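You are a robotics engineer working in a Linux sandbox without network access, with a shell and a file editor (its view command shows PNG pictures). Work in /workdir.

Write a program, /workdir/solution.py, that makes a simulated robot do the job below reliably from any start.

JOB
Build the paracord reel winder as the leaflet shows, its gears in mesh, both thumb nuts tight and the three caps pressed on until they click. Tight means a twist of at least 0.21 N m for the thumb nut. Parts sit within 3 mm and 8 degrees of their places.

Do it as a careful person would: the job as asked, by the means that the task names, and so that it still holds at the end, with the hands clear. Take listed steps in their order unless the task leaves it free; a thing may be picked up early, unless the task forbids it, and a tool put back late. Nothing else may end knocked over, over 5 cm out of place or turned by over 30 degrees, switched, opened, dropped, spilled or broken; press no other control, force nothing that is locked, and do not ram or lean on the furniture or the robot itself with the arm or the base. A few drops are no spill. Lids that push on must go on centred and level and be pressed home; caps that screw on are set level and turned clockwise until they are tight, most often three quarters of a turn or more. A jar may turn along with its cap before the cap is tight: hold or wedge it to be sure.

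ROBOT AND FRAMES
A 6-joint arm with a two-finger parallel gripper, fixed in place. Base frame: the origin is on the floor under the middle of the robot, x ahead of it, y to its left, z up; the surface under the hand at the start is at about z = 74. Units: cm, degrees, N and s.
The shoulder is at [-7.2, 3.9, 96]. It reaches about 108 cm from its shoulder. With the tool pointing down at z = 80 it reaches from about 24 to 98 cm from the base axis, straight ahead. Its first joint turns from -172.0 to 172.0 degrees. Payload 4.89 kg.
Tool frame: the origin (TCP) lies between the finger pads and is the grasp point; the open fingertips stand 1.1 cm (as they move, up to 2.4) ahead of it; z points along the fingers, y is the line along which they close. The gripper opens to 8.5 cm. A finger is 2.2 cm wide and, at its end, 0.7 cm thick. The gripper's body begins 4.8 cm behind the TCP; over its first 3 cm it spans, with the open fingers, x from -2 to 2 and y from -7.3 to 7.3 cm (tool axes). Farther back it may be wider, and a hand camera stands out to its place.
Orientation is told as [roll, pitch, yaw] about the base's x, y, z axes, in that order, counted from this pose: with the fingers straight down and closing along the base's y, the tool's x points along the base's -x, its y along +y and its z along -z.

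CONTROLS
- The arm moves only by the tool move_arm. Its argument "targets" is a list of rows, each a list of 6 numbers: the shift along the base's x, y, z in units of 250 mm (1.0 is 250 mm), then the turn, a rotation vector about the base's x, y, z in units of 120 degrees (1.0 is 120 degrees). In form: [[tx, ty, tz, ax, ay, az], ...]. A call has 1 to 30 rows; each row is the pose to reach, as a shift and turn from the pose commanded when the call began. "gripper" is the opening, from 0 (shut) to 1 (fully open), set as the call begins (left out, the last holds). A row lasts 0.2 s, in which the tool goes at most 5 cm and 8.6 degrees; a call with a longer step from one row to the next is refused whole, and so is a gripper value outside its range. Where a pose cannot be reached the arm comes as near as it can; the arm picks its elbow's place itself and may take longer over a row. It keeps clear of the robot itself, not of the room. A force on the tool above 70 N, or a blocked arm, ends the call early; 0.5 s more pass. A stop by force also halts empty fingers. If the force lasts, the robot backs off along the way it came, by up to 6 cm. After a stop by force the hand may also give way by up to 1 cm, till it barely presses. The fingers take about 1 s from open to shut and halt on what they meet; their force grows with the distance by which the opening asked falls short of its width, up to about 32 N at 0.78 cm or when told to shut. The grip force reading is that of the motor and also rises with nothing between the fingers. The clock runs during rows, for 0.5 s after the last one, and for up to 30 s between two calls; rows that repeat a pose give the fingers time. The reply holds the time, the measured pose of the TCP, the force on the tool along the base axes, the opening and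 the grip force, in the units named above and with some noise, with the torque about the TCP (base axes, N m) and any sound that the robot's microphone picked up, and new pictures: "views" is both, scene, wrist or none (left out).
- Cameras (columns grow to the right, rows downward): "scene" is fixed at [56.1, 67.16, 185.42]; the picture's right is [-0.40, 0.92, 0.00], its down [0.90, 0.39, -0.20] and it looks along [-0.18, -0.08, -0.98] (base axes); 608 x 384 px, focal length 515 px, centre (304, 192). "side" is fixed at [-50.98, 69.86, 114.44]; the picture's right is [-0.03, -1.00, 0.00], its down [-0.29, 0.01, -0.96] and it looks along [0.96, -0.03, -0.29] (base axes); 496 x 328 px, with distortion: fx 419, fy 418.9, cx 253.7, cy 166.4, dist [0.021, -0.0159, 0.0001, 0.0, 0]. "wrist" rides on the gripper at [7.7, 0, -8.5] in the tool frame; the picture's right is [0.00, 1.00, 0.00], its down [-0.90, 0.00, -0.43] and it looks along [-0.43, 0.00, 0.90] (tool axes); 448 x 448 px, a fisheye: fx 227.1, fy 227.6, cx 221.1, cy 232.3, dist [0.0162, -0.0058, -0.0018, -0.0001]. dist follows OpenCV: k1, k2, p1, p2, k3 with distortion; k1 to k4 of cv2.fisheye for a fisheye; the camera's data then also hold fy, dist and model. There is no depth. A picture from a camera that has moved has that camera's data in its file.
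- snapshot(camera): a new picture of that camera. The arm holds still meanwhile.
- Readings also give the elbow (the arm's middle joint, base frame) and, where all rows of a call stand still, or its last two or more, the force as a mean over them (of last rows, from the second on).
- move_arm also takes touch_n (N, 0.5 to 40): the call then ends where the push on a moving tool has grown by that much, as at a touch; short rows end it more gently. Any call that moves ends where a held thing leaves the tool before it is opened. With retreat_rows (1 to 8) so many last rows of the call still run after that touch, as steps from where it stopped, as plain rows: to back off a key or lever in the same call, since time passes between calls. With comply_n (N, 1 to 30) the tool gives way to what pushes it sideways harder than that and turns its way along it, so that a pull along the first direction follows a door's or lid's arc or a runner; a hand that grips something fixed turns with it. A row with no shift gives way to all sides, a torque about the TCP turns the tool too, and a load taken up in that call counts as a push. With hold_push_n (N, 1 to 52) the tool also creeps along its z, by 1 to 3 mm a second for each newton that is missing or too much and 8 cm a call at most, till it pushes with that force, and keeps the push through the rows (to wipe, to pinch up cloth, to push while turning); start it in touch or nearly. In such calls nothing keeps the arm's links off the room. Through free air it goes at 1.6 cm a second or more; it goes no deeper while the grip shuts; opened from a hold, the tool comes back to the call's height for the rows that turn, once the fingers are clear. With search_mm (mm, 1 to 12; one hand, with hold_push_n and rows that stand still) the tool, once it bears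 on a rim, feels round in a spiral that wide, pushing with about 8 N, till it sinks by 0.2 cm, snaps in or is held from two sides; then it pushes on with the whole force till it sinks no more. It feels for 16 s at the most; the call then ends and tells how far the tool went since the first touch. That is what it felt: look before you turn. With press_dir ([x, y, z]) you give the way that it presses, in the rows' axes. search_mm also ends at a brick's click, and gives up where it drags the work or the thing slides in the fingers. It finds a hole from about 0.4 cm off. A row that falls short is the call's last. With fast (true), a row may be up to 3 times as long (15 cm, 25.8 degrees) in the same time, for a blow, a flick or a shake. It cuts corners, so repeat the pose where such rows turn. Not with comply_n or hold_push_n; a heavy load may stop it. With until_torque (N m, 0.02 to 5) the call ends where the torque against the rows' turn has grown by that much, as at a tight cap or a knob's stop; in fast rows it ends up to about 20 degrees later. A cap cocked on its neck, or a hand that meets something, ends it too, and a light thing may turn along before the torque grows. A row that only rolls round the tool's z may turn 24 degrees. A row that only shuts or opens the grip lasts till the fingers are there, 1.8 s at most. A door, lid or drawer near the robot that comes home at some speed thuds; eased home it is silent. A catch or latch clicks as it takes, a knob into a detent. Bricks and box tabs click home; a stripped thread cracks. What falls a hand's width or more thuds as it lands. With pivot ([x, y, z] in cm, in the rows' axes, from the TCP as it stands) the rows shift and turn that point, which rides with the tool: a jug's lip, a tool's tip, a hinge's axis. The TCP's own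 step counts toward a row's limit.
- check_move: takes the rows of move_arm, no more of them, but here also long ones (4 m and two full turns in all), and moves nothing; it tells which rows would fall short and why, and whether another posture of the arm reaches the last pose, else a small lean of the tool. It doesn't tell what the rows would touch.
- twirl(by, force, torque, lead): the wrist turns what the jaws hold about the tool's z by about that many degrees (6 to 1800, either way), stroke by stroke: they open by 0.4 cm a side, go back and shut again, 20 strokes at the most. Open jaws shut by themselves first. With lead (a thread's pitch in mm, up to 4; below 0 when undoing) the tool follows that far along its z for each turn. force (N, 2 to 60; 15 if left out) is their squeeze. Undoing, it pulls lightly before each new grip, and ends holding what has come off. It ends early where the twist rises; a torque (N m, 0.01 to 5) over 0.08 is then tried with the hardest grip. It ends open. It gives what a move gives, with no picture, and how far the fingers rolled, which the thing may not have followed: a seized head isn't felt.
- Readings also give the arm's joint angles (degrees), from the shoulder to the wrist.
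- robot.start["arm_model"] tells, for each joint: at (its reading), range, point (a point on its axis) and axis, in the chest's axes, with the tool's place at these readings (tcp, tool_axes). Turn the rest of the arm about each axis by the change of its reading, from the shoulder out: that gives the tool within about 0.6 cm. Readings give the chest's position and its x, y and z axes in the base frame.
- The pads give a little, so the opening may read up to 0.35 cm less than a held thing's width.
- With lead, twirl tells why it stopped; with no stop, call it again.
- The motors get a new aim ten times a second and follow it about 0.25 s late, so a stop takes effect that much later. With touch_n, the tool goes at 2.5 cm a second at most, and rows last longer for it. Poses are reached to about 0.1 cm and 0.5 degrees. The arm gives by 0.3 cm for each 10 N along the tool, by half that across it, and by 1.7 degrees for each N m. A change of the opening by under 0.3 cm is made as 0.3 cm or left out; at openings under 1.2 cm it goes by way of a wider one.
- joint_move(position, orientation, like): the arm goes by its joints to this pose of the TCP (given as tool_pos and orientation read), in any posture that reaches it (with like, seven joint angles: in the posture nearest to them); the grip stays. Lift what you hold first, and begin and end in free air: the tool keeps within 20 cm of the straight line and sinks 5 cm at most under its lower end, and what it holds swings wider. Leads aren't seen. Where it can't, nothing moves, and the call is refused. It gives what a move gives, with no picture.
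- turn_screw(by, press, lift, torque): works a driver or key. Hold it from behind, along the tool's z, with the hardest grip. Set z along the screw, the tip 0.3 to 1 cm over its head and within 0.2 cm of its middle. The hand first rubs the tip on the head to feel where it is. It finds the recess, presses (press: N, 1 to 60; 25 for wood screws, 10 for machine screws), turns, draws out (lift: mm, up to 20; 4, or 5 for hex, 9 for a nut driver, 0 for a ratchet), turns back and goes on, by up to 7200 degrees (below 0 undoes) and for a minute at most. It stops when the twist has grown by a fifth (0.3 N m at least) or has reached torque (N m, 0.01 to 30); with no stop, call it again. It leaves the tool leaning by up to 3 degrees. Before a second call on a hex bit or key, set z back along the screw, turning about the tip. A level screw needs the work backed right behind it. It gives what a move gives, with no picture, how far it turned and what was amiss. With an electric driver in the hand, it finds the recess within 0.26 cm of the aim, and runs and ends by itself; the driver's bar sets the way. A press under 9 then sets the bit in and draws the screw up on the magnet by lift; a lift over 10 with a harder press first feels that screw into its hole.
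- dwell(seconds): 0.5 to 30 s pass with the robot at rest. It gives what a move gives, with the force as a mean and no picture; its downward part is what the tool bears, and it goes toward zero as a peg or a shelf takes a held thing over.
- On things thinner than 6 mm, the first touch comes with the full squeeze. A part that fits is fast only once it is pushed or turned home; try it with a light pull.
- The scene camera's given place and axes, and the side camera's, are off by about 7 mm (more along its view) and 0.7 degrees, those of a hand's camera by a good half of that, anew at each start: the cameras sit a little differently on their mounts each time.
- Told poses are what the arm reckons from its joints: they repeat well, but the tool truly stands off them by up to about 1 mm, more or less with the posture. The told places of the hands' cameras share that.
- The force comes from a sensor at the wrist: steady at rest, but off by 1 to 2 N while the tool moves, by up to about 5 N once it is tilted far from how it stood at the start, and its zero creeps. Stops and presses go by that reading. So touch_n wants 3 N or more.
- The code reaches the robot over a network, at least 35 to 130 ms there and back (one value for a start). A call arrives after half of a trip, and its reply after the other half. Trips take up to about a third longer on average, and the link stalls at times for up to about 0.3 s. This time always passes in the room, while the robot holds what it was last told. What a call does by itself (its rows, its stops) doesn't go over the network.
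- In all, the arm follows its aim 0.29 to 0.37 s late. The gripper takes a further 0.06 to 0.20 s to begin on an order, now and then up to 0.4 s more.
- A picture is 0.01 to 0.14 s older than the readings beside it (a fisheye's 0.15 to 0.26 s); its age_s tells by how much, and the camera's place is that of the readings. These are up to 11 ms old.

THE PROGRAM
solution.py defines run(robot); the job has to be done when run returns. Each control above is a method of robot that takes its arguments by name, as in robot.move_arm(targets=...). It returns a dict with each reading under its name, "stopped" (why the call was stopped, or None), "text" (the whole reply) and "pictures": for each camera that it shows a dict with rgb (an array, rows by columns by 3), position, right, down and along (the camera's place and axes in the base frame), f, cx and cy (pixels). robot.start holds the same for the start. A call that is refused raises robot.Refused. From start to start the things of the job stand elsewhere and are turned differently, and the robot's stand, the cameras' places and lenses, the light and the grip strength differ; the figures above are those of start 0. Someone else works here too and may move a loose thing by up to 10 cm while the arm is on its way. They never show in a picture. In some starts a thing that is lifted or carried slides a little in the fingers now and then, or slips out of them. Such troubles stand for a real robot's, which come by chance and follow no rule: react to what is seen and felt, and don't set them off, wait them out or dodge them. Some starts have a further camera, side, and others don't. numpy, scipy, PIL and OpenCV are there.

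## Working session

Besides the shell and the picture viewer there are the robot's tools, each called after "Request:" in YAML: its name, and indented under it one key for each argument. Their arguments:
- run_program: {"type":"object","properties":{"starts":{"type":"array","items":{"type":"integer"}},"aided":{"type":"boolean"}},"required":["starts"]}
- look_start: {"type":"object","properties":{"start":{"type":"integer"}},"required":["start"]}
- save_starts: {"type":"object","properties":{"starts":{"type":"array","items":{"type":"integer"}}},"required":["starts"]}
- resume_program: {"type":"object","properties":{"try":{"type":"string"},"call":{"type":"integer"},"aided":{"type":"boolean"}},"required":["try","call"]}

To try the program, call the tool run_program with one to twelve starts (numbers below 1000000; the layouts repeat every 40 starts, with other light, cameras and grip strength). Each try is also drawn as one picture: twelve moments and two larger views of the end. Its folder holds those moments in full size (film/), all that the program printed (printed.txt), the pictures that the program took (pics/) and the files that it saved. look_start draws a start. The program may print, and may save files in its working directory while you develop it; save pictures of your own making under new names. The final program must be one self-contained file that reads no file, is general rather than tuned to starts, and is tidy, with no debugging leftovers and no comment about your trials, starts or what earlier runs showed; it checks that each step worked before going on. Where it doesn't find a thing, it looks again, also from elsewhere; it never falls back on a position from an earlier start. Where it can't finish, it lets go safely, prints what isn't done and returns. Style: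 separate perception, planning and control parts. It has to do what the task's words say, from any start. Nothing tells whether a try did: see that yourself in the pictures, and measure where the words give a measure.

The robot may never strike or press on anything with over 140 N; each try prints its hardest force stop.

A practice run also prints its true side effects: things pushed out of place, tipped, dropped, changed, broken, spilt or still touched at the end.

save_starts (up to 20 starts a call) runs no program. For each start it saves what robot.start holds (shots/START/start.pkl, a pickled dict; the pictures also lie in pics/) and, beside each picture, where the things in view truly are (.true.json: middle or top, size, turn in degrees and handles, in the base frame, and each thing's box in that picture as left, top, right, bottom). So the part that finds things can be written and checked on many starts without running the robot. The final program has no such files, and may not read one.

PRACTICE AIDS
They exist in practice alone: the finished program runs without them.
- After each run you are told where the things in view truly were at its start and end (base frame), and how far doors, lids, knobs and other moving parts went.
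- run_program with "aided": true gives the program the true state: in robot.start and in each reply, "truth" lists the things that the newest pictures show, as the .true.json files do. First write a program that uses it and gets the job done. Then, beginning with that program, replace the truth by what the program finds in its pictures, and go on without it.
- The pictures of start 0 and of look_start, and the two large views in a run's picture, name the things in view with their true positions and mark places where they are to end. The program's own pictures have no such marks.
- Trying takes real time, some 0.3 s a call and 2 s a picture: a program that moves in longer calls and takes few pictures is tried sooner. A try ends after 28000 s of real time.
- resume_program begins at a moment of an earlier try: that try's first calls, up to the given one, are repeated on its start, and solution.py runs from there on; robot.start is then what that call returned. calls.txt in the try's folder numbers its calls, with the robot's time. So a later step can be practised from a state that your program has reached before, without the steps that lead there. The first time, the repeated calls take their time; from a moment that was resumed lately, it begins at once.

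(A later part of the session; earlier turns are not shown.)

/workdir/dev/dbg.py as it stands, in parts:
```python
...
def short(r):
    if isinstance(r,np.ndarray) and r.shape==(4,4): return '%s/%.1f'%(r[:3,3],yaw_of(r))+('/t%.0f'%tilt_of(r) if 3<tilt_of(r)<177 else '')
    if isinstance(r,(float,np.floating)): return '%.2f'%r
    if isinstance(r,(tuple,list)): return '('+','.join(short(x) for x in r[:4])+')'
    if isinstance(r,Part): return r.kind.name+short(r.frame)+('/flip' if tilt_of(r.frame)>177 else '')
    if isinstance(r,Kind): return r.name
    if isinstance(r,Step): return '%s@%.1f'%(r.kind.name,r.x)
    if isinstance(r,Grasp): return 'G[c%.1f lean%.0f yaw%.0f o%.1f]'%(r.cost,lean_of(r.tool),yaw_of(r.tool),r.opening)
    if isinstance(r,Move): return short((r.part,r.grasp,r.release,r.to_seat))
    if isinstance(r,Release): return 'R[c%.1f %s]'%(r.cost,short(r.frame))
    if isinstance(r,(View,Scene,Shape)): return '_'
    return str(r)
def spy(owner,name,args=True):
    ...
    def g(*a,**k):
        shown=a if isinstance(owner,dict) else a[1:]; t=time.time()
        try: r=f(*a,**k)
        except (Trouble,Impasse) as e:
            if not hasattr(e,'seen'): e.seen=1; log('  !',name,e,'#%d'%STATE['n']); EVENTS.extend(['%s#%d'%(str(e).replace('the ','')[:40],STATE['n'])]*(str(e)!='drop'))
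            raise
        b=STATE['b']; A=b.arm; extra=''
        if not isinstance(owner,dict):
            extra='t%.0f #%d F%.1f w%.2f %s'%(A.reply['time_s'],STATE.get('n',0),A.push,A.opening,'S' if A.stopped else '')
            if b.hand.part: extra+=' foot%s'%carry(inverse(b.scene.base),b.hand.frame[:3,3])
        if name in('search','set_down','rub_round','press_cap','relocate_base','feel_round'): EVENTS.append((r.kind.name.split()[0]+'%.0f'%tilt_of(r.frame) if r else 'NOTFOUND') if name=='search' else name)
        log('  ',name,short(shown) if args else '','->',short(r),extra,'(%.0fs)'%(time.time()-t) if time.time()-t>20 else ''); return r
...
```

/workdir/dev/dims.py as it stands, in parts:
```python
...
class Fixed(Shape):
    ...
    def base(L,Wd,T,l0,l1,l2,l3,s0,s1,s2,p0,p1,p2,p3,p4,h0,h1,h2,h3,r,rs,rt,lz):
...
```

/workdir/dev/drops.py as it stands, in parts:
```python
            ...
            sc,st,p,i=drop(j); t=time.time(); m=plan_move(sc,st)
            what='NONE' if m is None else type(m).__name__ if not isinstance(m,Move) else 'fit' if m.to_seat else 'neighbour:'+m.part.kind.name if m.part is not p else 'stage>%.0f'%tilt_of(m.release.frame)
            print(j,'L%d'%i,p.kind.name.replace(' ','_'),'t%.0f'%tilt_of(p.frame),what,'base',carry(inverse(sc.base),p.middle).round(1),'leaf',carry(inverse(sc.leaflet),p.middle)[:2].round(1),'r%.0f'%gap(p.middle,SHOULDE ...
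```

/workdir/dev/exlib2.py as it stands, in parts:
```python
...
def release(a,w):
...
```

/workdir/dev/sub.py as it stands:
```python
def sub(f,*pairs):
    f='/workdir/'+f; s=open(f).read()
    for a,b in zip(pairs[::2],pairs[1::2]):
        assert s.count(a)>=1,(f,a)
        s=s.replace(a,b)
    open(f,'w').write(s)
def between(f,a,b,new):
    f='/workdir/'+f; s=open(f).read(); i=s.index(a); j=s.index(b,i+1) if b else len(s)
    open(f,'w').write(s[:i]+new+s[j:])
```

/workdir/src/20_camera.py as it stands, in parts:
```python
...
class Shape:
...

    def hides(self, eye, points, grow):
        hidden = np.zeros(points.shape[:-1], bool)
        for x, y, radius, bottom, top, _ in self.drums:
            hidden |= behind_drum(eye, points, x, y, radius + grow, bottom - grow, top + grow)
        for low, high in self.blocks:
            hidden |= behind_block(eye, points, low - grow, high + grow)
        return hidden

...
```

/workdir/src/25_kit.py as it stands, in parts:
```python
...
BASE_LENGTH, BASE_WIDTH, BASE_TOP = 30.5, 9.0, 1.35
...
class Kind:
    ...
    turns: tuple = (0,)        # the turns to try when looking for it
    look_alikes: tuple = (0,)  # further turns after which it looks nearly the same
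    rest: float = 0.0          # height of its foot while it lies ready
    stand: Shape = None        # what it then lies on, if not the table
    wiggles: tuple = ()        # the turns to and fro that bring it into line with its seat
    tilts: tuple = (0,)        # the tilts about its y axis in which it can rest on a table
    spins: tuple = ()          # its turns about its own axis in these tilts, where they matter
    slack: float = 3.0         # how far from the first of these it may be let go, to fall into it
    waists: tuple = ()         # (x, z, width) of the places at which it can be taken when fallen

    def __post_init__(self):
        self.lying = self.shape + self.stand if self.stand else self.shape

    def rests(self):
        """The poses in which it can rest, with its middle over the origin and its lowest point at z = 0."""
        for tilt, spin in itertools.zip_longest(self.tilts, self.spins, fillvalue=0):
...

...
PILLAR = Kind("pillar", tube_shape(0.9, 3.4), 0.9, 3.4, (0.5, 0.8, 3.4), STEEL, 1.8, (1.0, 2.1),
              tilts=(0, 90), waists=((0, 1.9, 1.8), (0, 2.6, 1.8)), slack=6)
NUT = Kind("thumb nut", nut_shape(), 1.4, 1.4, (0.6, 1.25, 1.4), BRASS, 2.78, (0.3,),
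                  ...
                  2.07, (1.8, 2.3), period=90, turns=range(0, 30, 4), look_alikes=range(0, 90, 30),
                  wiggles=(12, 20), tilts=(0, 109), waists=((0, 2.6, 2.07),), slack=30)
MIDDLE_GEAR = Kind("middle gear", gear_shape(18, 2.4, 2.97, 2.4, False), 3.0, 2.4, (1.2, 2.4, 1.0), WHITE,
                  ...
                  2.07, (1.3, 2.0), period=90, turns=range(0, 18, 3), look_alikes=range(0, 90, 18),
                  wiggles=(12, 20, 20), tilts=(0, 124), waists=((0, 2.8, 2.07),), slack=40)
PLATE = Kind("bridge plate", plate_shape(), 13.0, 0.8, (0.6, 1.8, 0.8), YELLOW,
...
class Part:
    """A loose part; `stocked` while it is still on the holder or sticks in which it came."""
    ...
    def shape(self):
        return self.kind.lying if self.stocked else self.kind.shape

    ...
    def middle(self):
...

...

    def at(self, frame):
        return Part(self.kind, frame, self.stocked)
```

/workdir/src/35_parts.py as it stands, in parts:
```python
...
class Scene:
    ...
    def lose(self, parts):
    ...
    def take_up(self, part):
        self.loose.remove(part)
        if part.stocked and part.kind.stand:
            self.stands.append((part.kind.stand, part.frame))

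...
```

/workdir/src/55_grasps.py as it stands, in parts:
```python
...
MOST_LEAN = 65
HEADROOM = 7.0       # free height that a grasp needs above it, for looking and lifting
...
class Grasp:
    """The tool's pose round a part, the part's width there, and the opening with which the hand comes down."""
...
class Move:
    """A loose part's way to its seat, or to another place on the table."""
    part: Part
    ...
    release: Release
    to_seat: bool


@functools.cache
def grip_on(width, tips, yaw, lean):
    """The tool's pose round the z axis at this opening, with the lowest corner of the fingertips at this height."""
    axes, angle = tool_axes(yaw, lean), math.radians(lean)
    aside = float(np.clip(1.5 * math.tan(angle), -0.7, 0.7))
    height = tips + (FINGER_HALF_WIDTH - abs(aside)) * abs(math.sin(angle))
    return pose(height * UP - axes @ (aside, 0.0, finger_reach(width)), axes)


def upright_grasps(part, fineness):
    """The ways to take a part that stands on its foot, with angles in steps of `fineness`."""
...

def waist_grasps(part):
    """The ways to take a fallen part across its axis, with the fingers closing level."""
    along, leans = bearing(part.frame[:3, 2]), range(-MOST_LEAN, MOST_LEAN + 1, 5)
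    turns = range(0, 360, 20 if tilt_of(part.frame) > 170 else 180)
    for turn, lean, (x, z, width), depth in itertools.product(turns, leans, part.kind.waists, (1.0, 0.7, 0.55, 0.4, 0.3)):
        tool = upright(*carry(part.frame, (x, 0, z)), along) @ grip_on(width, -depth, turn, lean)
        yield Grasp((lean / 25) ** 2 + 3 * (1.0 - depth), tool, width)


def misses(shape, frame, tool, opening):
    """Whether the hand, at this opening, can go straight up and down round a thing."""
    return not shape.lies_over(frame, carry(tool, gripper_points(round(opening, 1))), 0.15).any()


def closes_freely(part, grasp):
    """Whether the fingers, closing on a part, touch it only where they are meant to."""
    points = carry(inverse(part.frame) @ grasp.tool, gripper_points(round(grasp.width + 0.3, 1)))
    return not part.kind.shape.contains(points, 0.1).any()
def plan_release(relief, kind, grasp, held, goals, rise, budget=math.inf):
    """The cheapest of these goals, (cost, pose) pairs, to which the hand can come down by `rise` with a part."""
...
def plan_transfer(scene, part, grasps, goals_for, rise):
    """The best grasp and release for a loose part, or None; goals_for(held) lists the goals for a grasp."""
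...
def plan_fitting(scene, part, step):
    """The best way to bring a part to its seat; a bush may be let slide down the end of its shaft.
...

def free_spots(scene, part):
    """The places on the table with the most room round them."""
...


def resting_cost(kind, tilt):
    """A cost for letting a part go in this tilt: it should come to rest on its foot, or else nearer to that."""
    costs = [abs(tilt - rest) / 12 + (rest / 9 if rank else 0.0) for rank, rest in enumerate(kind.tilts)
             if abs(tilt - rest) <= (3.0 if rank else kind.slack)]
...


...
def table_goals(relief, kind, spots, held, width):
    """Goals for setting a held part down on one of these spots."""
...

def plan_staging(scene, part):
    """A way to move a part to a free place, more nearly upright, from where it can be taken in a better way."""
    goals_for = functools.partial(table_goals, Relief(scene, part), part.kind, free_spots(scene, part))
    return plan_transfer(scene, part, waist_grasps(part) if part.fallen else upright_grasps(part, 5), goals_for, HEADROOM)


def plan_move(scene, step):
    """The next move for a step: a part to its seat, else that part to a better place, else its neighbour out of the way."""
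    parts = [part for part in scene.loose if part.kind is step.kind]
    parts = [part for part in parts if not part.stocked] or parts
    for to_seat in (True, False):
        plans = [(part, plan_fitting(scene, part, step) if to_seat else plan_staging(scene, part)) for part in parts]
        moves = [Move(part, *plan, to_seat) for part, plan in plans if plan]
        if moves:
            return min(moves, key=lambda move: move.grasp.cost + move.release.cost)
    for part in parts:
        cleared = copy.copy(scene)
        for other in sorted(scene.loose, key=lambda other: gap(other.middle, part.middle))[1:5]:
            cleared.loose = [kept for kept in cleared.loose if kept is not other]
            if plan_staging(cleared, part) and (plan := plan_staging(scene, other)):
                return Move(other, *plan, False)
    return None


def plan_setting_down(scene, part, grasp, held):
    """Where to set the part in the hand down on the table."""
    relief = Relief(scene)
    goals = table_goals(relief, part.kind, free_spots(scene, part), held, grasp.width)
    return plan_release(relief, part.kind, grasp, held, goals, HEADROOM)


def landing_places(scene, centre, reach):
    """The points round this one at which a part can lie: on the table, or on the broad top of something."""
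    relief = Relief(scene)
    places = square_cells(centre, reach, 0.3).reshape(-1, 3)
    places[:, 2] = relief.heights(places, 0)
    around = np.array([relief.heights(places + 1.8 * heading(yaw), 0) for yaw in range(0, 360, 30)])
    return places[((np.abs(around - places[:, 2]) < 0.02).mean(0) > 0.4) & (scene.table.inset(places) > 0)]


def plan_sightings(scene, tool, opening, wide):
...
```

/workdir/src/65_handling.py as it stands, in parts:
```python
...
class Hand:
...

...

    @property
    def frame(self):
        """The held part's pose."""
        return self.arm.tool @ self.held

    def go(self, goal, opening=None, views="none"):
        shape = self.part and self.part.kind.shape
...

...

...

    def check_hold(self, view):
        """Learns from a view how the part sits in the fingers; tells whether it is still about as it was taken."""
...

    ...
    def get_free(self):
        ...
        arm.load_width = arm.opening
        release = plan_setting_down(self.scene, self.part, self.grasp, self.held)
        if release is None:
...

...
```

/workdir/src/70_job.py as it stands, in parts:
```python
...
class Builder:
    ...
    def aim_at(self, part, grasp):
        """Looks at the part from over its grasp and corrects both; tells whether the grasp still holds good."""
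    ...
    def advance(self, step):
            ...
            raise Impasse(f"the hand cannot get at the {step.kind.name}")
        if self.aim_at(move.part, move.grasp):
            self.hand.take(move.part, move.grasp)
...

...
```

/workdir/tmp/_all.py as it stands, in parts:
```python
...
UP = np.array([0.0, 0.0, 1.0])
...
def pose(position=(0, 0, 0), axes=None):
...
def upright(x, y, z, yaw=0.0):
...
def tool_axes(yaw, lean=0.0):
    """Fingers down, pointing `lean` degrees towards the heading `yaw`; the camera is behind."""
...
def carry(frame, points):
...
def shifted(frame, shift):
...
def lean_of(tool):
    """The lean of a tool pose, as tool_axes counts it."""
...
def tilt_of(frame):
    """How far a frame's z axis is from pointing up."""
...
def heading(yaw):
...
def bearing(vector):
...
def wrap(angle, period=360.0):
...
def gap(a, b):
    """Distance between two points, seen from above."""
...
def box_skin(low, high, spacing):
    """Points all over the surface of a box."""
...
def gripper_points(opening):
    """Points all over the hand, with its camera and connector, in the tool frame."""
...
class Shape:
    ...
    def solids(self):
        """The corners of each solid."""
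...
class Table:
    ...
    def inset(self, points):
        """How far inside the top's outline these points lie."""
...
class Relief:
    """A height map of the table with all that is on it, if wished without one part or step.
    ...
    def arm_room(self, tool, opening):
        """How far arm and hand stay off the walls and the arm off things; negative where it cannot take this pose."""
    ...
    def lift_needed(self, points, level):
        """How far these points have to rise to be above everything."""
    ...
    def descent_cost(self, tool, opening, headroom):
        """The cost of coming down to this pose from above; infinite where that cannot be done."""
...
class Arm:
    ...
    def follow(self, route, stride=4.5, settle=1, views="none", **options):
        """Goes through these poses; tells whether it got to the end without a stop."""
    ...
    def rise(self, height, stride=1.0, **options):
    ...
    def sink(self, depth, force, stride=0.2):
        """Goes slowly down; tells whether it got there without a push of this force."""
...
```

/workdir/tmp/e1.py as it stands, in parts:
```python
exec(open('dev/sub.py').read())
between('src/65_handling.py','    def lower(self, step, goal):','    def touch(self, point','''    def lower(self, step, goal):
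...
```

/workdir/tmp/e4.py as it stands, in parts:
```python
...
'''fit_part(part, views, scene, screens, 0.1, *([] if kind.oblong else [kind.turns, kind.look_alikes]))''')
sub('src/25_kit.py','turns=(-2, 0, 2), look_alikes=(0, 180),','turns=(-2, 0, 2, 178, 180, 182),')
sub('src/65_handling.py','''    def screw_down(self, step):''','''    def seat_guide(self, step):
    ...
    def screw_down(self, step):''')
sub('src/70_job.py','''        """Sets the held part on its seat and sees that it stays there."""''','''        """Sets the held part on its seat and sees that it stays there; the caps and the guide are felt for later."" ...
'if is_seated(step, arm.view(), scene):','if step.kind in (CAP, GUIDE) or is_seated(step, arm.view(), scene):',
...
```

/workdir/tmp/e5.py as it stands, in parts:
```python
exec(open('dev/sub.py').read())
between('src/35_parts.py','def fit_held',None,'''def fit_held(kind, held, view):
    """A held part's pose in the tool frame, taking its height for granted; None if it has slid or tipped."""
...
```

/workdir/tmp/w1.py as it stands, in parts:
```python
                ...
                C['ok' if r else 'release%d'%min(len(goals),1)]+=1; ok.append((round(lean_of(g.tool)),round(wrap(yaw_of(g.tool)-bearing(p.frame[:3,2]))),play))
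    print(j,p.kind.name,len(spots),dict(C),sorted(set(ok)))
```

```bash
cd /workdir && cat > tmp/e2.py <<'E'
exec(open('dev/sub.py').read())
sub('src/25_kit.py',
"tilts=(0, 109), waists=((0, 2.6, 2.07),)","tilts=(0, 109), waists=((0, 0.5, 4.02), (0, 2.6, 2.07))",
"tilts=(0, 124), waists=((0, 2.8, 2.07),)","tilts=(0, 124), waists=((0, 0.5, 6.45),)",
"waists=((0, 1.9, 1.8), (0, 2.6, 1.8)), slack=6)","waists=((0, 1.7, 1.8), (0, 2.6, 1.8), (0, 0.8, 1.8)), slack=6)",
"""    def at(self, frame):
        return Part(self.kind, frame, self.stocked)""","""    def at(self, frame):
        return Part(self.kind, frame, self.stocked)""")
E
python3 tmp/e2.py; OMP_NUM_THREADS=1 python3 tmp/w1.py 50 160 216 270 344 391 117 226
```

```text
50 large gear 4 {'descent': 104, 'ok': 436} [(-65, -180, 1.0), (-65, -180, 2.0), (-60, -180, 1.0), (-60, -180, 2.0), (-55, -180, 1.0), (-55, -180, 2.0), (-55, 0, 1.0), (-55, 0, 2.0), (-50, -180, 1.0), (-50, -180, 2.0), (-50, 0, 1.0), (-50, 0, 2.0), (-45, -180, 1.0), (-45, -180, 2.0), (-45, 0, 1.0), (-45, 0, 2.0), (-40, -180, 1.0), (-40, -180, 2.0), (-40, 0, 1.0), (-40, 0, 2.0), (-35, -180, 1.0), (-35, -180, 2.0), (-35, 0, 1.0), (-35, 0, 2.0), (-30, -180, 1.0), (-30, -180, 2.0), (-30, 0, 1.0), (-30, 0, 2.0), (-25, -180, 1.0), (-25, -180, 2.0), (-25, 0, 1.0), (-25, 0, 2.0), (-20, -180, 1.0), (-20, -180, 2.0), (-20, 0, 1.0), (-20, 0, 2.0), (-15, -180, 1.0), (-15, -180, 2.0), (-15, 0, 1.0), (-15, 0, 2.0), (-10, -180, 1.0), (-10, -180, 2.0), (-10, 0, 1.0), (-10, 0, 2.0), (-5, -180, 1.0), (-5, -180, 2.0), (-5, 0, 1.0), (-5, 0, 2.0), (0, -180, 1.0), (0, -180, 2.0), (0, 0, 1.0), (0, 0, 2.0), (5, -180, 1.0), (5, -180, 2.0), (5, 0, 1.0), (5, 0, 2.0), (10, -180, 1.0), (10, -180, 2.0), (10, 0, 1.0), (10, 0, 2.0), (15, -180, 1.0), (15, -180, 2.0), (15, 0, 1.0),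 (15, 0, 2.0), (20, -180, 1.0), (20, -180, 2.0), (20, 0, 1.0), (20, 0, 2.0), (25, -180, 1.0), (25, -180, 2.0), (25, 0, 1.0), (25, 0, 2.0), (30, -180, 1.0), (30, -180, 2.0), (30, 0, 1.0), (30, 0, 2.0), (35, -180, 1.0), (35, -180, 2.0), (35, 0, 1.0), (35, 0, 2.0), (40, -180, 1.0), (40, -180, 2.0), (40, 0, 1.0), (40, 0, 2.0), (45, 0, 1.0), (45, 0, 2.0), (50, 0, 1.0), (50, 0, 2.0), (55, 0, 1.0), (55, 0, 2.0)]
160 large gear 4 {'ok': 484, 'descent': 56} [(-65, -180, 1.0), (-65, -180, 2.0), (-65, 0, 1.0), (-65, 0, 2.0), (-60, -180, 1.0), (-60, -180, 2.0), (-60, 0, 1.0), (-60, 0, 2.0), (-55, -180, 1.0), (-55, -180, 2.0), (-55, 0, 1.0), (-55, 0, 2.0), (-50, -180, 1.0), (-50, -180, 2.0), (-50, 0, 1.0), (-50, 0, 2.0), (-45, -180, 1.0), (-45, -180, 2.0), (-45, 0, 1.0), (-45, 0, 2.0), (-40, -180, 1.0), (-40, -180, 2.0), (-40, 0, 1.0), (-40, 0, 2.0), (-35, -180, 1.0), (-35, -180, 2.0), (-35, 0, 1.0), (-35, 0, 2.0), (-30, -180, 1.0), (-30, -180, 2.0), (-30, 0, 1.0), (-30, 0, 2.0), (-25, -180, 1.0), (-25, -180, 2.0), (-25, 0, 1.0), (-25, 0, 2.0), (-20, -180, 1.0), (-20, -180, 2.0), (-20, 0, 1.0), (-20, 0, 2.0), (-15, -180, 1.0), (-15, -180, 2.0), (-15, 0, 1.0), (-15, 0, 2.0), (-10, -180, 1.0), (-10, -180, 2.0), (-10, 0, 1.0), (-10, 0, 2.0), (-5, -180, 1.0), (-5, -180, 2.0), (-5, 0, 1.0), (-5, 0, 2.0), (0, -180, 1.0), (0, -180, 2.0), (0, 0, 1.0), (0, 0, 2.0), (5, -180, 1.0), (5, -180, 2.0), (5, 0, 1.0), (5, 0, 2.0), (10, -180, 1.0), (10, -180, 2.0), (10, 0, 1.0), (10, 0, 2.0), (15, -180, 1.0), (15, -180, 2.0), (15, 0, 1.0), (15, 0, 2.0), (20, -180, 1.0), (20, -180, 2.0), (20, 0, 1.0), (20, 0, 2.0), (25, -180, 1.0), (25, -180, 2.0), (25, 0, 1.0), (25, 0, 2.0), (30, -180, 1.0), (30, -180, 2.0), (30, 0, 1.0), (30, 0, 2.0), (35, -180, 1.0), (35, -180, 2.0), (35, 0, 1.0), (35, 0, 2.0), (40,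 -180, 1.0), (40, -180, 2.0), (40, 0, 1.0), (40, 0, 2.0), (45, -180, 1.0), (45, -180, 2.0), (45, 0, 1.0), (45, 0, 2.0), (50, -180, 1.0), (50, -180, 2.0), (50, 0, 1.0), (50, 0, 2.0), (55, -180, 1.0), (55, -180, 2.0), (55, 0, 1.0), (55, 0, 2.0)]
216 large gear 4 {'ok': 484, 'descent': 56} [(-65, -180, 1.0), (-65, -180, 2.0), (-65, 0, 1.0), (-65, 0, 2.0), (-60, -180, 1.0), (-60, -180, 2.0), (-60, 0, 1.0), (-60, 0, 2.0), (-55, -180, 1.0), (-55, -180, 2.0), (-55, 0, 1.0), (-55, 0, 2.0), (-50, -180, 1.0), (-50, -180, 2.0), (-50, 0, 1.0), (-50, 0, 2.0), (-45, -180, 1.0), (-45, -180, 2.0), (-45, 0, 1.0), (-45, 0, 2.0), (-40, -180, 1.0), (-40, -180, 2.0), (-40, 0, 1.0), (-40, 0, 2.0), (-35, -180, 1.0), (-35, -180, 2.0), (-35, 0, 1.0), (-35, 0, 2.0), (-30, -180, 1.0), (-30, -180, 2.0), (-30, 0, 1.0), (-30, 0, 2.0), (-25, -180, 1.0), (-25, -180, 2.0), (-25, 0, 1.0), (-25, 0, 2.0), (-20, -180, 1.0), (-20, -180, 2.0), (-20, 0, 1.0), (-20, 0, 2.0), (-15, -180, 1.0), (-15, -180, 2.0), (-15, 0, 1.0), (-15, 0, 2.0), (-10, -180, 1.0), (-10, -180, 2.0), (-10, 0, 1.0), (-10, 0, 2.0), (-5, -180, 1.0), (-5, -180, 2.0), (-5, 0, 1.0), (-5, 0, 2.0), (0, -180, 1.0), (0, -180, 2.0), (0, 0, 1.0), (0, 0, 2.0), (5, -180, 1.0), (5, -180, 2.0), (5, 0, 1.0), (5, 0, 2.0), (10, -180, 1.0), (10, -180, 2.0), (10, 0, 1.0), (10, 0, 2.0), (15, -180, 1.0), (15, -180, 2.0), (15, 0, 1.0), (15, 0, 2.0), (20, -180, 1.0), (20, -180, 2.0), (20, 0, 1.0), (20, 0, 2.0), (25, -180, 1.0), (25, -180, 2.0), (25, 0, 1.0), (25, 0, 2.0), (30, -180, 1.0), (30, -180, 2.0), (30, 0, 1.0), (30, 0, 2.0), (35, -180, 1.0), (35, -180, 2.0), (35, 0, 1.0), (35, 0, 2.0), (40, -180, 1.0), (40, -180, 2.0), (40, 0, 1.0), (40, 0, 2.0), (45, -180, 1.0), (45, -180, 2.0), (45, 0, 1.0), (45, 0, 2.0), (50, -180, 1.0), (50, -180, 2.0), (50, 0, 1.0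), (50, 0, 2.0), (55, -180, 1.0), (55, -180, 2.0), (55, 0, 1.0), (55, 0, 2.0)]
270 large gear 4 {'descent': 66, 'ok': 474} [(-65, 180, 1.0), (-65, 180, 2.0), (-60, 0, 1.0), (-60, 0, 2.0), (-60, 180, 1.0), (-60, 180, 2.0), (-55, 0, 1.0), (-55, 0, 2.0), (-55, 180, 1.0), (-55, 180, 2.0), (-50, 0, 1.0), (-50, 0, 2.0), (-50, 180, 1.0), (-50, 180, 2.0), (-45, 0, 1.0), (-45, 0, 2.0), (-45, 180, 1.0), (-45, 180, 2.0), (-40, 0, 1.0), (-40, 0, 2.0), (-40, 180, 1.0), (-40, 180, 2.0), (-35, 0, 1.0), (-35, 0, 2.0), (-35, 180, 1.0), (-35, 180, 2.0), (-30, 0, 1.0), (-30, 0, 2.0), (-30, 180, 1.0), (-30, 180, 2.0), (-25, 0, 1.0), (-25, 0, 2.0), (-25, 180, 1.0), (-25, 180, 2.0), (-20, 0, 1.0), (-20, 0, 2.0), (-20, 180, 1.0), (-20, 180, 2.0), (-15, 0, 1.0), (-15, 0, 2.0), (-15, 180, 1.0), (-15, 180, 2.0), (-10, 0, 1.0), (-10, 0, 2.0), (-10, 180, 1.0), (-10, 180, 2.0), (-5, 0, 1.0), (-5, 0, 2.0), (-5, 180, 1.0), (-5, 180, 2.0), (0, 0, 1.0), (0, 0, 2.0), (0, 180, 1.0), (0, 180, 2.0), (5, 0, 1.0), (5, 0, 2.0), (5, 180, 1.0), (5, 180, 2.0), (10, 0, 1.0), (10, 0, 2.0), (10, 180, 1.0), (10, 180, 2.0), (15, 0, 1.0), (15, 0, 2.0), (15, 180, 1.0), (15, 180, 2.0), (20, 0, 1.0), (20, 0, 2.0), (20, 180, 1.0), (20, 180, 2.0), (25, 0, 1.0), (25, 0, 2.0), (25, 180, 1.0), (25, 180, 2.0), (30, 0, 1.0), (30, 0, 2.0), (30, 180, 1.0), (30, 180, 2.0), (35, 0, 1.0), (35, 0, 2.0), (35, 180, 1.0), (35, 180, 2.0), (40, 0, 1.0), (40, 0, 2.0), (40, 180, 1.0), (40, 180, 2.0), (45, 0, 1.0), (45, 0, 2.0), (45, 180, 1.0), (45, 180, 2.0), (50, 0, 1.0), (50, 0, 2.0), (50, 180, 1.0), (50, 180, 2.0), (55, 0, 1.0), (55, 0, 2.0), (55, 180, 1.0), (55, 180, 2.0)]
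344 large gear 4 {'ok': 330, 'descent': 210} [(-65, 0, 1.0), (-65, 0, 2.0), (-60, 0, 1.0), (-60, 0, 2.0), (-55, -180, 1.0), (-55, 0, 1.0), (-55, 0, 2.0), (-50, -180, 1.0), (-50, -180, 2.0), (-50, 0, 1.0), (-50, 0, 2.0), (-45, -180, 1.0), (-45, -180, 2.0), (-45, 0, 1.0), (-45, 0, 2.0), (-40, -180, 1.0), (-40, -180, 2.0), (-40, 0, 1.0), (-40, 0, 2.0), (-35, -180, 1.0), (-35, -180, 2.0), (-35, 0, 1.0), (-35, 0, 2.0), (-30, -180, 1.0), (-30, -180, 2.0), (-30, 0, 1.0), (-30, 0, 2.0), (-25, -180, 1.0), (-25, -180, 2.0), (-25, 0, 1.0), (-25, 0, 2.0), (-20, -180, 1.0), (-20, -180, 2.0), (-20, 0, 1.0), (-20, 0, 2.0), (-15, -180, 1.0), (-15, -180, 2.0), (-15, 0, 1.0), (-15, 0, 2.0), (-10, -180, 1.0), (-10, -180, 2.0), (-10, 0, 2.0), (-5, -180, 1.0), (-5, -180, 2.0), (-5, 0, 2.0), (0, -180, 1.0), (0, 0, 1.0), (5, -180, 2.0), (5, 0, 1.0), (5, 0, 2.0), (10, -180, 2.0), (10, 0, 1.0), (10, 0, 2.0), (15, -180, 1.0), (15, -180, 2.0), (15, 0, 1.0), (15, 0, 2.0), (20, -180, 1.0), (20, -180, 2.0), (20, 0, 1.0), (20, 0, 2.0), (25, -180, 1.0), (25, -180, 2.0), (25, 0, 1.0), (25, 0, 2.0), (30, -180, 1.0), (30, -180, 2.0), (30, 0, 1.0), (30, 0, 2.0), (35, -180, 1.0), (35, -180, 2.0), (35, 0, 1.0), (35, 0, 2.0), (40, -180, 1.0), (40, -180, 2.0), (40, 0, 1.0), (40, 0, 2.0), (45, -180, 1.0), (45, -180, 2.0), (45, 0, 1.0), (45, 0, 2.0), (50, -180, 1.0), (50, -180, 2.0), (55, -180, 1.0), (55, -180, 2.0)]
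391 large gear 4 {'descent': 148, 'ok': 392} [(-65, 180, 1.0), (-65, 180, 2.0), (-60, 180, 1.0), (-60, 180, 2.0), (-55, 180, 1.0), (-55, 180, 2.0), (-50, 180, 1.0), (-50, 180, 2.0), (-45, 180, 1.0), (-45, 180, 2.0), (-40, 180, 1.0), (-40, 180, 2.0), (-35, 0, 1.0), (-35, 0, 2.0), (-35, 180, 1.0), (-35, 180, 2.0), (-30, 0, 1.0), (-30, 0, 2.0), (-30, 180, 1.0), (-30, 180, 2.0), (-25, 0, 1.0), (-25, 0, 2.0), (-25, 180, 1.0), (-25, 180, 2.0), (-20, 0, 1.0), (-20, 0, 2.0), (-20, 180, 1.0), (-20, 180, 2.0), (-15, 0, 1.0), (-15, 0, 2.0), (-15, 180, 1.0), (-15, 180, 2.0), (-10, 0, 1.0), (-10, 0, 2.0), (-10, 180, 1.0), (-10, 180, 2.0), (-5, -180, 1.0), (-5, -180, 2.0), (-5, 0, 1.0), (-5, 0, 2.0), (0, 0, 1.0), (0, 0, 2.0), (0, 180, 1.0), (0, 180, 2.0), (5, -180, 1.0), (5, -180, 2.0), (5, 0, 1.0), (5, 0, 2.0), (10, 0, 1.0), (10, 0, 2.0), (10, 180, 1.0), (10, 180, 2.0), (15, 0, 1.0), (15, 0, 2.0), (15, 180, 1.0), (15, 180, 2.0), (20, 0, 1.0), (20, 0, 2.0), (20, 180, 1.0), (20, 180, 2.0), (25, 0, 1.0), (25, 0, 2.0), (25, 180, 1.0), (25, 180, 2.0), (30, 0, 1.0), (30, 0, 2.0), (30, 180, 1.0), (30, 180, 2.0), (35, 0, 1.0), (35, 0, 2.0), (35, 180, 1.0), (35, 180, 2.0), (40, 0, 1.0), (40, 0, 2.0), (45, 0, 1.0), (45, 0, 2.0), (50, 0, 1.0), (50, 0, 2.0), (55, 0, 1.0), (55, 0, 2.0)]
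117 small gear 4 {'descent': 242, 'misses': 52, 'closes': 432, 'ok': 354} [(-60, -180, 1.0), (-60, -180, 2.0), (-55, -180, 1.0), (-55, -180, 2.0), (-50, -180, 1.0), (-50, -180, 2.0), (-45, -180, 1.0), (-45, -180, 2.0), (-40, -180, 1.0), (-40, -180, 2.0), (-35, -180, 1.0), (-35, -180, 2.0), (-35, 0, 1.0), (-35, 0, 2.0), (-30, -180, 1.0), (-30, -180, 2.0), (-30, 0, 1.0), (-30, 0, 2.0), (-25, -180, 1.0), (-25, -180, 2.0), (-25, 0, 1.0), (-25, 0, 2.0), (-20, -180, 1.0), (-20, -180, 2.0), (-20, 0, 1.0), (-20, 0, 2.0), (-15, -180, 1.0), (-15, -180, 2.0), (-15, 0, 1.0), (-15, 0, 2.0), (-10, -180, 1.0), (-10, -180, 2.0), (-10, 0, 1.0), (-10, 0, 2.0), (-5, -180, 1.0), (-5, -180, 2.0), (-5, 0, 1.0), (-5, 0, 2.0), (0, -180, 1.0), (0, -180, 2.0), (0, 0, 1.0), (0, 0, 2.0), (5, -180, 1.0), (5, -180, 2.0), (5, 0, 1.0), (5, 0, 2.0), (10, -180, 1.0), (10, -180, 2.0), (10, 0, 1.0), (10, 0, 2.0), (15, -180, 1.0), (15, -180, 2.0), (15, 0, 1.0), (15, 0, 2.0), (20, -180, 1.0), (20, -180, 2.0), (20, 0, 1.0), (20, 0, 2.0), (25, -180, 1.0), (25, -180, 2.0), (25, 0, 1.0), (25, 0, 2.0), (30, -180, 1.0), (30, -180, 2.0), (30, 0, 1.0), (30, 0, 2.0), (35, -180, 1.0), (35, -180, 2.0), (35, 0, 1.0), (35, 0, 2.0), (40, 0, 1.0), (40, 0, 2.0)]
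226 small gear 4 {'descent': 128, 'ok': 468, 'misses': 52, 'closes': 432} [(-65, -180, 1.0), (-65, -180, 2.0), (-65, 0, 1.0), (-65, 0, 2.0), (-60, -180, 1.0), (-60, -180, 2.0), (-60, 0, 1.0), (-60, 0, 2.0), (-55, -180, 1.0), (-55, -180, 2.0), (-55, 0, 1.0), (-55, 0, 2.0), (-50, -180, 1.0), (-50, -180, 2.0), (-50, 0, 1.0), (-50, 0, 2.0), (-45, -180, 1.0), (-45, -180, 2.0), (-45, 0, 1.0), (-45, 0, 2.0), (-40, -180, 1.0), (-40, -180, 2.0), (-40, 0, 1.0), (-40, 0, 2.0), (-35, -180, 1.0), (-35, -180, 2.0), (-35, 0, 1.0), (-35, 0, 2.0), (-30, -180, 1.0), (-30, -180, 2.0), (-30, 0, 1.0), (-30, 0, 2.0), (-25, -180, 1.0), (-25, -180, 2.0), (-25, 0, 1.0), (-25, 0, 2.0), (-20, -180, 1.0), (-20, -180, 2.0), (-20, 0, 1.0), (-20, 0, 2.0), (-15, -180, 1.0), (-15, -180, 2.0), (-15, 0, 1.0), (-15, 0, 2.0), (-10, -180, 1.0), (-10, -180, 2.0), (-10, 0, 1.0), (-10, 0, 2.0), (-5, -180, 1.0), (-5, -180, 2.0), (-5, 0, 1.0), (-5, 0, 2.0), (0, -180, 1.0), (0, -180, 2.0), (0, 0, 1.0), (0, 0, 2.0), (5, -180, 1.0), (5, -180, 2.0), (5, 0, 1.0), (5, 0, 2.0), (10, -180, 1.0), (10, -180, 2.0), (10, 0, 1.0), (10, 0, 2.0), (15, -180, 1.0), (15, -180, 2.0), (15, 0, 1.0), (15, 0, 2.0), (20, -180, 1.0), (20, -180, 2.0), (20, 0, 1.0), (20, 0, 2.0), (25, -180, 1.0), (25, -180, 2.0), (25, 0, 1.0), (25, 0, 2.0), (30, -180, 1.0), (30, -180, 2.0), (30, 0, 1.0), (30, 0, 2.0), (35, -180, 1.0), (35, -180, 2.0), (35, 0, 1.0), (35, 0, 2.0), (40, -180, 1.0), (40, -180, 2.0), (40, 0, 1.0), (40, 0, 2.0), (45, -180, 1.0), (45, -180, 2.0), (45, 0, 1.0), (45, 0, 2.0), (50, -180, 1.0), (50, -180, 2.0), (50, 0, 1.0), (50, 0, 2.0)]
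```

```bash
cd /workdir && diff -r bak/src_033 src | grep -c '^[<>]'; diff -rq bak/src_033 src; grep -n "PECKS\|def peck" src/*.py | cut -c1-120; grep -n "waists=" src/25_kit.py | cut -c1-150; sed -i 's/,sorted(set(ok)))/)/' tmp/w1.py
```

```text
37
Files bak/src_033/25_kit.py and src/25_kit.py differ
Files bak/src_033/65_handling.py and src/65_handling.py differ
src/65_handling.py:159:PECKS = [(along, across) for across in (0.0, 0.15, -0.15) for along in (0.0, 0.14, -0.14, 0.28, -
src/65_handling.py:270:            push, searches = (5.0, 0.08), [functools.partial(self.peck, entry, *offset) for offse
src/65_handling.py:282:    def peck(self, entry, along, across):
131:            tilts=(0, 90), waists=((0, 0.45, 1.8),), slack=40)
133:              tilts=(0, 90), waists=((0, 1.7, 1.8), (0, 2.6, 1.8), (0, 0.8, 1.8)), slack=6)
135:           tilts=(0, 90, 180), waists=((0, 0.95, 2.78),), slack=15)
137:           tilts=(0, 90, 180), waists=((0, 0.6, 2.36),), slack=30)
140:                  wiggles=(12, 20), tilts=(0, 109), waists=((0, 0.5, 4.02), (0, 2.6, 2.07)), slack=30)
143:                   wiggles=(12, 20, 20), tilts=(0, 144, 180), waists=((0, 0.5, 5.9),), slack=55)
146:                  wiggles=(12, 20, 20), tilts=(0, 124), waists=((0, 0.5, 6.45),), slack=40)
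152:            wiggles=(12, 25, 35), tilts=(0, 90), waists=((0, 3.9, 6.2),), slack=25)
155:             tilts=(0, 90, 90), spins=(0, 101, -101), waists=((-3.78, 2.8, 1.62), (-3.78, 3.2, 1.62)), slack=15)
159:             waists=tuple((0, z, 0.94) for z in (4.4, 5.2, 3.6, 6.0)))
```

```bash
cd /workdir && cat > tmp/e3.py <<'E'
exec(open('dev/sub.py').read())
sub('src/25_kit.py',
"""    waists: tuple = ()         # (x, z, width) of the places at which it can be taken when fallen
""","""    waists: tuple = ()         # (x, z, width) of the places at which it can be taken when fallen
    reversible: bool = False   # whether either end can be its foot
""",
"waists=((0, 0.45, 1.8),), slack=40)","waists=((0, 0.45, 1.8),), slack=40, reversible=True)",
"(0, 0.8, 1.8)), slack=6)","(0, 0.8, 1.8)), slack=6, reversible=True)",
"""    @property
    def fallen(self):""","""    @property
    def on_stand(self):
        return self.stocked and self.kind.stand is not None

    @property
    def fallen(self):""",
"return self.kind.lying if self.stocked else self.kind.shape","return self.kind.lying if self.on_stand else self.kind.shape")
sub('src/35_parts.py',"if part.stocked and part.kind.stand:","if part.on_stand:")
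f='src/55_grasps.py'
sub(f,'''    to_seat: bool

''','''    to_seat: bool


@dataclass
class Push:
    """Where the shut fingertips come down behind a loose part, and their way from there."""
    part: Part
    tool: np.ndarray
    way: np.ndarray

''')
between(f,'def waist_grasps(part):','def misses(','''def waist_grasps(part):
    """The ways to take a fallen part with the fingers closing level: across its axis, or from end to end."""
    kind, tilt = part.kind, tilt_of(part.frame)
    along, leans = bearing(part.frame[:3, 2]), range(-MOST_LEAN, MOST_LEAN + 1, 5)
    holds = list(itertools.product(range(0, 360, 20 if tilt > 170 else 180), kind.waists))
    if abs(tilt - 90) < 5 and not kind.period:
        holds += [(turn, (0, kind.height / 2, kind.height)) for turn in (90, 270)]
    for (turn, (x, z, width)), lean, depth in itertools.product(holds, leans, (1.0, 0.7, 0.55, 0.4, 0.3)):
        tool = upright(*carry(part.frame, (x, 0, z)), along) @ grip_on(width, -depth, turn, lean)
        yield Grasp((lean / 25) ** 2 + 3 * (1.0 - depth), tool, width)


def all_grasps(part):
    return waist_grasps(part) if part.fallen else upright_grasps(part, 5)


''')
between(f,'def free_spots(scene, part):','def resting_cost(','''def free_spots(scene, relief, kind):
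    """The places on the table with the most room round them."""
    cells = scene.table.cells(2.0, 8.0).reshape(-1, 3)
    taken = scene.table.cells(1.0).reshape(-1, 3)
    taken = taken[relief.heights(taken, 1) > scene.table.z + 0.1]
    room = np.array([np.linalg.norm(taken - cell, axis=1).min() for cell in cells])
    merit, spots = np.minimum(room, 11.0) - 0.05 * np.linalg.norm(cells - scene.base[:3, 3], axis=1), []
    for cell, around in zip(cells[np.argsort(-merit)], room[np.argsort(-merit)]):
        if len(spots) < 4 and around > min(kind.radius + 1.5, 6.0) and all(gap(cell, spot) > 8 for spot in spots) \\
                and relief.arm_room(pose(cell + 4.0 * UP, tool_axes(bearing(cell))), 5.0) > 3.0:
            spots.append(cell)
    return spots


''')
sub(f,'''    costs = [abs(tilt - rest) / 12''','''    tilt = min(tilt, 180 - tilt) if kind.reversible else tilt
    costs = [abs(tilt - rest) / 12''')
between(f,'def plan_staging(scene, part):','def landing_places(','''def plan_staging(scene, part):
    """A way to move a part to a free place, more nearly upright, from where it can be taken in a better way."""
    relief = Relief(scene)
    goals_for = functools.partial(table_goals, relief, part.kind, free_spots(scene, relief, part.kind))
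    return plan_transfer(scene, part, all_grasps(part), goals_for, HEADROOM)


def push_ways(relief, part, body):
    """The shifts by which a part can be pushed to where it can be taken, the most promising first."""
    grasps = list(all_grasps(part))
    grasps = [grasp for grasp in grasps[::1 + len(grasps) // 300]
              if closes_freely(part, grasp) and misses(part.shape, part.frame, grasp.tool, grasp.width + 2.0)]
    grasps, options = grasps[::1 + len(grasps) // 30], []
    for direction in map(heading, range(0, 360, 15)):
        for length in np.arange(1.0, 13.1, 0.5):
            way = length * direction
            if relief.lift_needed(body + way, 0) > 0.3 or relief.table.inset(body + way).min() < min(3.0, relief.table.inset(body).min()):
                break
            if length in (2, 4, 6, 9, 13):
                free = sum(relief.descent_cost(shifted(grasp.tool, way), grasp.width + 2.0, HEADROOM) < math.inf for grasp in grasps)
                options += [(0.03 * length - math.sqrt(free / len(grasps)), way)] if free else []
    return [way for _, way in sorted(options, key=lambda option: option[0])]


def pushing_poses(relief, part, body, direction):
    """The poses in which the shut fingertips can come down behind a part, the best first."""
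    offsets, options = body - part.middle, []
    behind = -(offsets[np.abs(offsets @ np.cross(UP, direction)) < 1.4] @ direction).min()
    heights = [z for z in body[:, 2].min() + (0.2, 0.8, BASE_TOP + 0.2) if z < body[:, 2].max() - 0.4]
    for (rank, z), turn, lean in itertools.product(enumerate(heights), range(0, 360, 15), (0, -15, 15, -30, 30, -45)):
        grip = grip_on(0.0, 0.0, round(bearing(direction)) + turn, lean)
        fingers = carry(grip, gripper_points(0.0))
        ahead = (fingers[fingers[:, 2] < min(body[:, 2].max() - z, 2.5)] @ direction).max()
        tool = shifted(grip, (*part.middle[:2], z) - (behind + ahead + 0.3) * direction)
        cost = relief.descent_cost(tool, 0.0, HEADROOM)
        if cost < math.inf and misses(part.shape, part.frame, tool, 0.0):
            options.append((cost + rank + abs(lean) / 15 + abs(wrap(turn, 90)) / 15, tool))
    return [tool for _, tool in sorted(options, key=lambda option: option[0])]


def plan_push(scene, part):
    """A way to push a part that cannot be taken where it lies, or None."""
    relief, shape, poses = Relief(scene, part), part.kind.shape, {}
    body = carry(part.frame, np.vstack([shape.edges[::3, :3], *shape.solids()]))
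    for way in push_ways(relief, part, body):
        direction, shares = round(bearing(way)), np.linspace(0.0, 1.0, 2 + int(np.linalg.norm(way)))
        if direction not in poses:
            poses[direction] = pushing_poses(relief, part, body, heading(direction))
        for tool in poses[direction]:
            if all(relief.descent_cost(shifted(tool, share * way), 0.0, HEADROOM) < math.inf for share in shares[::-1]):
                return Push(part, tool, way)
    return None


def plan_move(scene, step):
    """The next move for a step: a part to its seat, else that part to a better place, else its neighbour out of the way."""
    parts = [part for part in scene.loose if part.kind is step.kind]
    parts = [part for part in parts if not part.stocked] or parts
    for to_seat in (True, False):
        plans = [(part, plan_fitting(scene, part, step) if to_seat else plan_staging(scene, part)) for part in parts]
        moves = [Move(part, *plan, to_seat) for part, plan in plans if plan]
        if moves:
            return min(moves, key=lambda move: move.grasp.cost + move.release.cost)
    for part in parts:
        if not part.on_stand and (push := plan_push(scene, part)):
            return push
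    for part in parts:
        cleared = copy.copy(scene)
        for other in sorted(scene.loose, key=lambda other: gap(other.middle, part.middle))[1:5]:
            cleared.loose = [kept for kept in cleared.loose if kept is not other]
            if (plan_staging(cleared, part) or not part.on_stand and plan_push(cleared, part)) and (plan := plan_staging(scene, other)):
                return Move(other, *plan, False)
    return None


def plan_setting_down(scene, kind, grasp, held):
    """Where to set the part in the hand down on the table."""
    relief = Relief(scene)
    goals = table_goals(relief, kind, free_spots(scene, relief, kind), held, grasp.width)
    return plan_release(relief, kind, grasp, held, goals, HEADROOM)


''')
sub('src/65_handling.py','plan_setting_down(self.scene, self.part, self.grasp','plan_setting_down(self.scene, self.part.kind, self.grasp',
'''    def check_hold(self, view):''','''    def push(self, push):
        """Comes down behind a part with the shut fingertips and pushes it along; it then has to be looked at anew."""
        arm, part = self.arm, push.part
        self.go(shifted(push.tool, HEADROOM * UP), 0.0)
        self.scene.blocked.append(push.tool)
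        self.scene.lose([part])
        if arm.sink(HEADROOM, 6.0, 0.5):
            arm.follow([shifted(push.tool, push.way)], 0.3, touch_n=6.0)
            covered = arm.aim[:3, 3] - push.tool[:3, 3]
            part.frame = shifted(part.frame, covered)
            arm.follow([shifted(arm.aim, -0.08 * covered)])
        arm.rise(HEADROOM)

    def check_hold(self, view):''')
sub('src/70_job.py','''        if self.aim_at(move.part, move.grasp):''','''        if isinstance(move, Push):
            self.hand.push(move)
        elif self.aim_at(move.part, move.grasp):''')
sub('dev/dbg.py',"    if isinstance(r,Release)","    if isinstance(r,Push): return 'PUSH'+short((r.part,r.tool,r.way))\n    if isinstance(r,Release)","if name in('search',","if name in('push','peck','search',")
sub('dev/drops.py',"type(m).__name__ if not isinstance(m,Move)","'push:%.0f/lean%.0f'%(np.linalg.norm(m.way),lean_of(m.tool)) if not isinstance(m,Move)")
E
python3 tmp/e3.py; export OMP_NUM_THREADS=1; ids=$(cat tmp/d0.txt tmp/d1.txt | grep "NONE\|neigh" | cut -d' ' -f1); echo $ids > tmp/hard.txt; (timeout 560 python3 dev/drops.py run $(echo $ids | cut -d' ' -f1-26) > tmp/h0.txt 2>&1 & timeout 560 python3 dev/drops.py run $(echo $ids | cut -d' ' -f27-) > tmp/h1.txt 2>&1; wait); cat tmp/h0.txt tmp/h1.txt | grep -v "gear t1.. stage" | cut -c1-130
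```

```text
Traceback (most recent call last):
  File "/workdir/dev/drops.py", line 39, in <module>
    sc,st,p,i=drop(j); t=time.time(); m=plan_move(sc,st)
                                        ~~~~~~~~~^^^^^^^
  File "/workdir/tmp/_all.py", line 1691, in plan_move
    if not part.on_stand and (push := plan_push(scene, part)):
                                      ~~~~~~~~~^^^^^^^^^^^^^
  File "/workdir/tmp/_all.py", line 1674, in plan_push
    poses[direction] = pushing_poses(relief, part, body, heading(direction))
                       ~~~~~~~~~~~~~^^^^^^^^^^^^^^^^^^^^^^^^^^^^^^^^^^^^^^^^
  File "/workdir/tmp/_all.py", line 1654, in pushing_poses
    behind = -(offsets[np.abs(offsets @ np.cross(UP, direction)) < 1.4] @ direction).min()
              ~~~~~~~~~~~~~~~~~~~~~~~~~~~~~~~~~~~~~~~~~~~~~~~~~~~~~~~~~~~~~~~~~~~~~~~~~~^^
ValueError: zero-size array to reduction operation minimum which has no identity
7 L16 cap t180 neighbour:cord guide base [26.4 10.6  0.7] leaf [24.6  5.1] r85 38s
11 L10 cap t90 stage>90 base [15.1 -6.2  1.2] leaf [ 13.3 -21.4] r63 16s
37 L25 bush t0 NONE base [-9.   5.7  0.4] leaf [-14.2  -5.1] r80 12s
Traceback (most recent call last):
  File "/workdir/dev/drops.py", line 39, in <module>
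    sc,st,p,i=drop(j); t=time.time(); m=plan_move(sc,st)
                                        ~~~~~~~~~^^^^^^^
  File "/workdir/tmp/_all.py", line 1691, in plan_move
    if not part.on_stand and (push := plan_push(scene, part)):
                                      ~~~~~~~~~^^^^^^^^^^^^^
  File "/workdir/tmp/_all.py", line 1674, in plan_push
    poses[direction] = pushing_poses(relief, part, body, heading(direction))
                       ~~~~~~~~~~~~~^^^^^^^^^^^^^^^^^^^^^^^^^^^^^^^^^^^^^^^^
  File "/workdir/tmp/_all.py", line 1654, in pushing_poses
    behind = -(offsets[np.abs(offsets @ np.cross(UP, direction)) < 1.4] @ direction).min()
              ~~~~~~~~~~~~~~~~~~~~~~~~~~~~~~~~~~~~~~~~~~~~~~~~~~~~~~~~~~~~~~~~~~~~~~~~~~^^
ValueError: zero-size array to reduction operation minimum which has no identity
```

```bash
cd /workdir && cat > tmp/e4.py <<'E'
exec(open('dev/sub.py').read())
sub('src/20_camera.py','''    def hides(self, eye, points, grow):''','''    def skin(self):
        """Points all over the sides of the solids."""
        rings = [radius * heading(angle) + (x, y, z) for x, y, radius, bottom, top, _ in self.drums
                 for z in np.linspace(bottom, top, 2 + int((top - bottom) / 0.7)) for angle in range(0, 360, 20)]
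        return np.vstack(rings + [box_skin(low, high, 0.7) for low, high in self.blocks + self.clear])

    def hides(self, eye, points, grow):''')
sub('src/55_grasps.py','''    relief, shape, poses = Relief(scene, part), part.kind.shape, {}
    body = carry(part.frame, np.vstack([shape.edges[::3, :3], *shape.solids()]))
''','''    relief, body, poses = Relief(scene, part), carry(part.frame, part.shape.skin()), {}
''')
E
python3 tmp/e4.py; cat > dev/hard.sh <<'E'
#!/bin/bash
cd /workdir; export OMP_NUM_THREADS=1; ids=${*:-$(cat tmp/hard.txt)}
(timeout 560 python3 dev/drops.py run $(echo $ids | tr ' ' '\n' | awk 'NR%2') > tmp/h0.txt 2>&1 & timeout 560 python3 dev/drops.py run $(echo $ids | tr ' ' '\n' | awk 'NR%2==0') > tmp/h1.txt 2>&1; wait); cat tmp/h0.txt tmp/h1.txt | grep -v "gear t1.. stage" | cut -c1-130
E
chmod +x dev/hard.sh; dev/hard.sh
```

```text
20 L11 cord_guide t93 NONE base [20.  -7.   0.6] leaf [ 22.3 -18.3] r61 3s
38 L16 bush t90 NONE base [-4.9  6.1  0.9] leaf [-6.4 -1.7] r79 3s
76 L39 cord_guide t93 push:6/lean0 base [20.5 -3.5  0.6] leaf [ 21.5 -14.1] r67 3s
140 L17 bush t90 stage>90 base [ 4.7 -6.3  0.9] leaf [  7.8 -13.6] r70 5s
192 L36 bush t90 neighbour:bridge plate base [-14.3 -12.6   0.9] leaf [-12.  -24.1] r55 20s
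254 L27 bush t90 stage>90 base [-9.5  0.3  2.2] leaf [-10.6 -10.5] r77 16s
11 L10 cap t90 stage>90 base [15.1 -6.2  1.2] leaf [ 13.3 -21.4] r63 20s
37 L25 bush t0 NONE base [-9.   5.7  0.4] leaf [-14.2  -5.1] r80 11s
157 L16 cap t0 NONE base [26.4 19.3  0.7] leaf [23.9 13.7] r93 5s
179 L11 crank t0 push:13/lean-15 base [-3.4  6.7  2. ] leaf [-1.1 -4.7] r75 2s
243 L31 bush t90 stage>90 base [-37.5  14.7   0.9] leaf [-37.8   9.5] r95 3s
285 L1 cord_guide t88 push:4/lean-15 base [34.5  7.   0.9] leaf [33.3  3.1] r86 2s
18 L0 cord_guide t93 NONE base [34.   7.3  0.6] leaf [31.6 -3.6] r77 1s
22 L36 pillar t90 stage>175 base [10.4 -2.8  2.2] leaf [ 10.9 -10.7] r68 15s
118 L17 bush t90 NONE base [-16.4   2.9   0.9] leaf [-13.9  -5.8] r81 4s
186 L26 bush t90 stage>90 base [ -5.2 -20.6   0.9] leaf [ -8.5 -33. ] r55 8s
206 L36 bush t90 NONE base [1.2 2.4 2.2] leaf [ 1. -7.] r71 14s
250 L24 pillar t90 stage>90 base [-10.   -6.3   0.9] leaf [ -0.1 -15.6] r78 14s
7 L16 cap t180 neighbour:cord guide base [26.4 10.6  0.7] leaf [24.6  5.1] r85 42s
113 L1 cord_guide t88 NONE base [22.4  6.8  0.9] leaf [21.3  0.9] r81 2s
155 L15 bush t90 stage>90 base [-9.7 -1.6  2.2] leaf [-5.3 -9.6] r70 2s
171 L32 bush t90 neighbour:bridge plate base [ 0.  12.   0.9] leaf [  2.9 -21.6] r57 24s
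239 L16 bush t90 stage>90 base [-5.   0.5  2.2] leaf [-6.  -7.3] r73 5s
245 L16 bush t90 stage>90 base [-17.4 -13.5   0.9] leaf [-17.4 -22.1] r63 12s
289 L9 cord_guide t93 push:6/lean30 base [26.9  7.9  0.6] leaf [28.1 -1.6] r96 2s
379 L20 cord_guide t93 NONE base [15.4  3.5  0.6] leaf [18.6 -9.6] r67 1s
```

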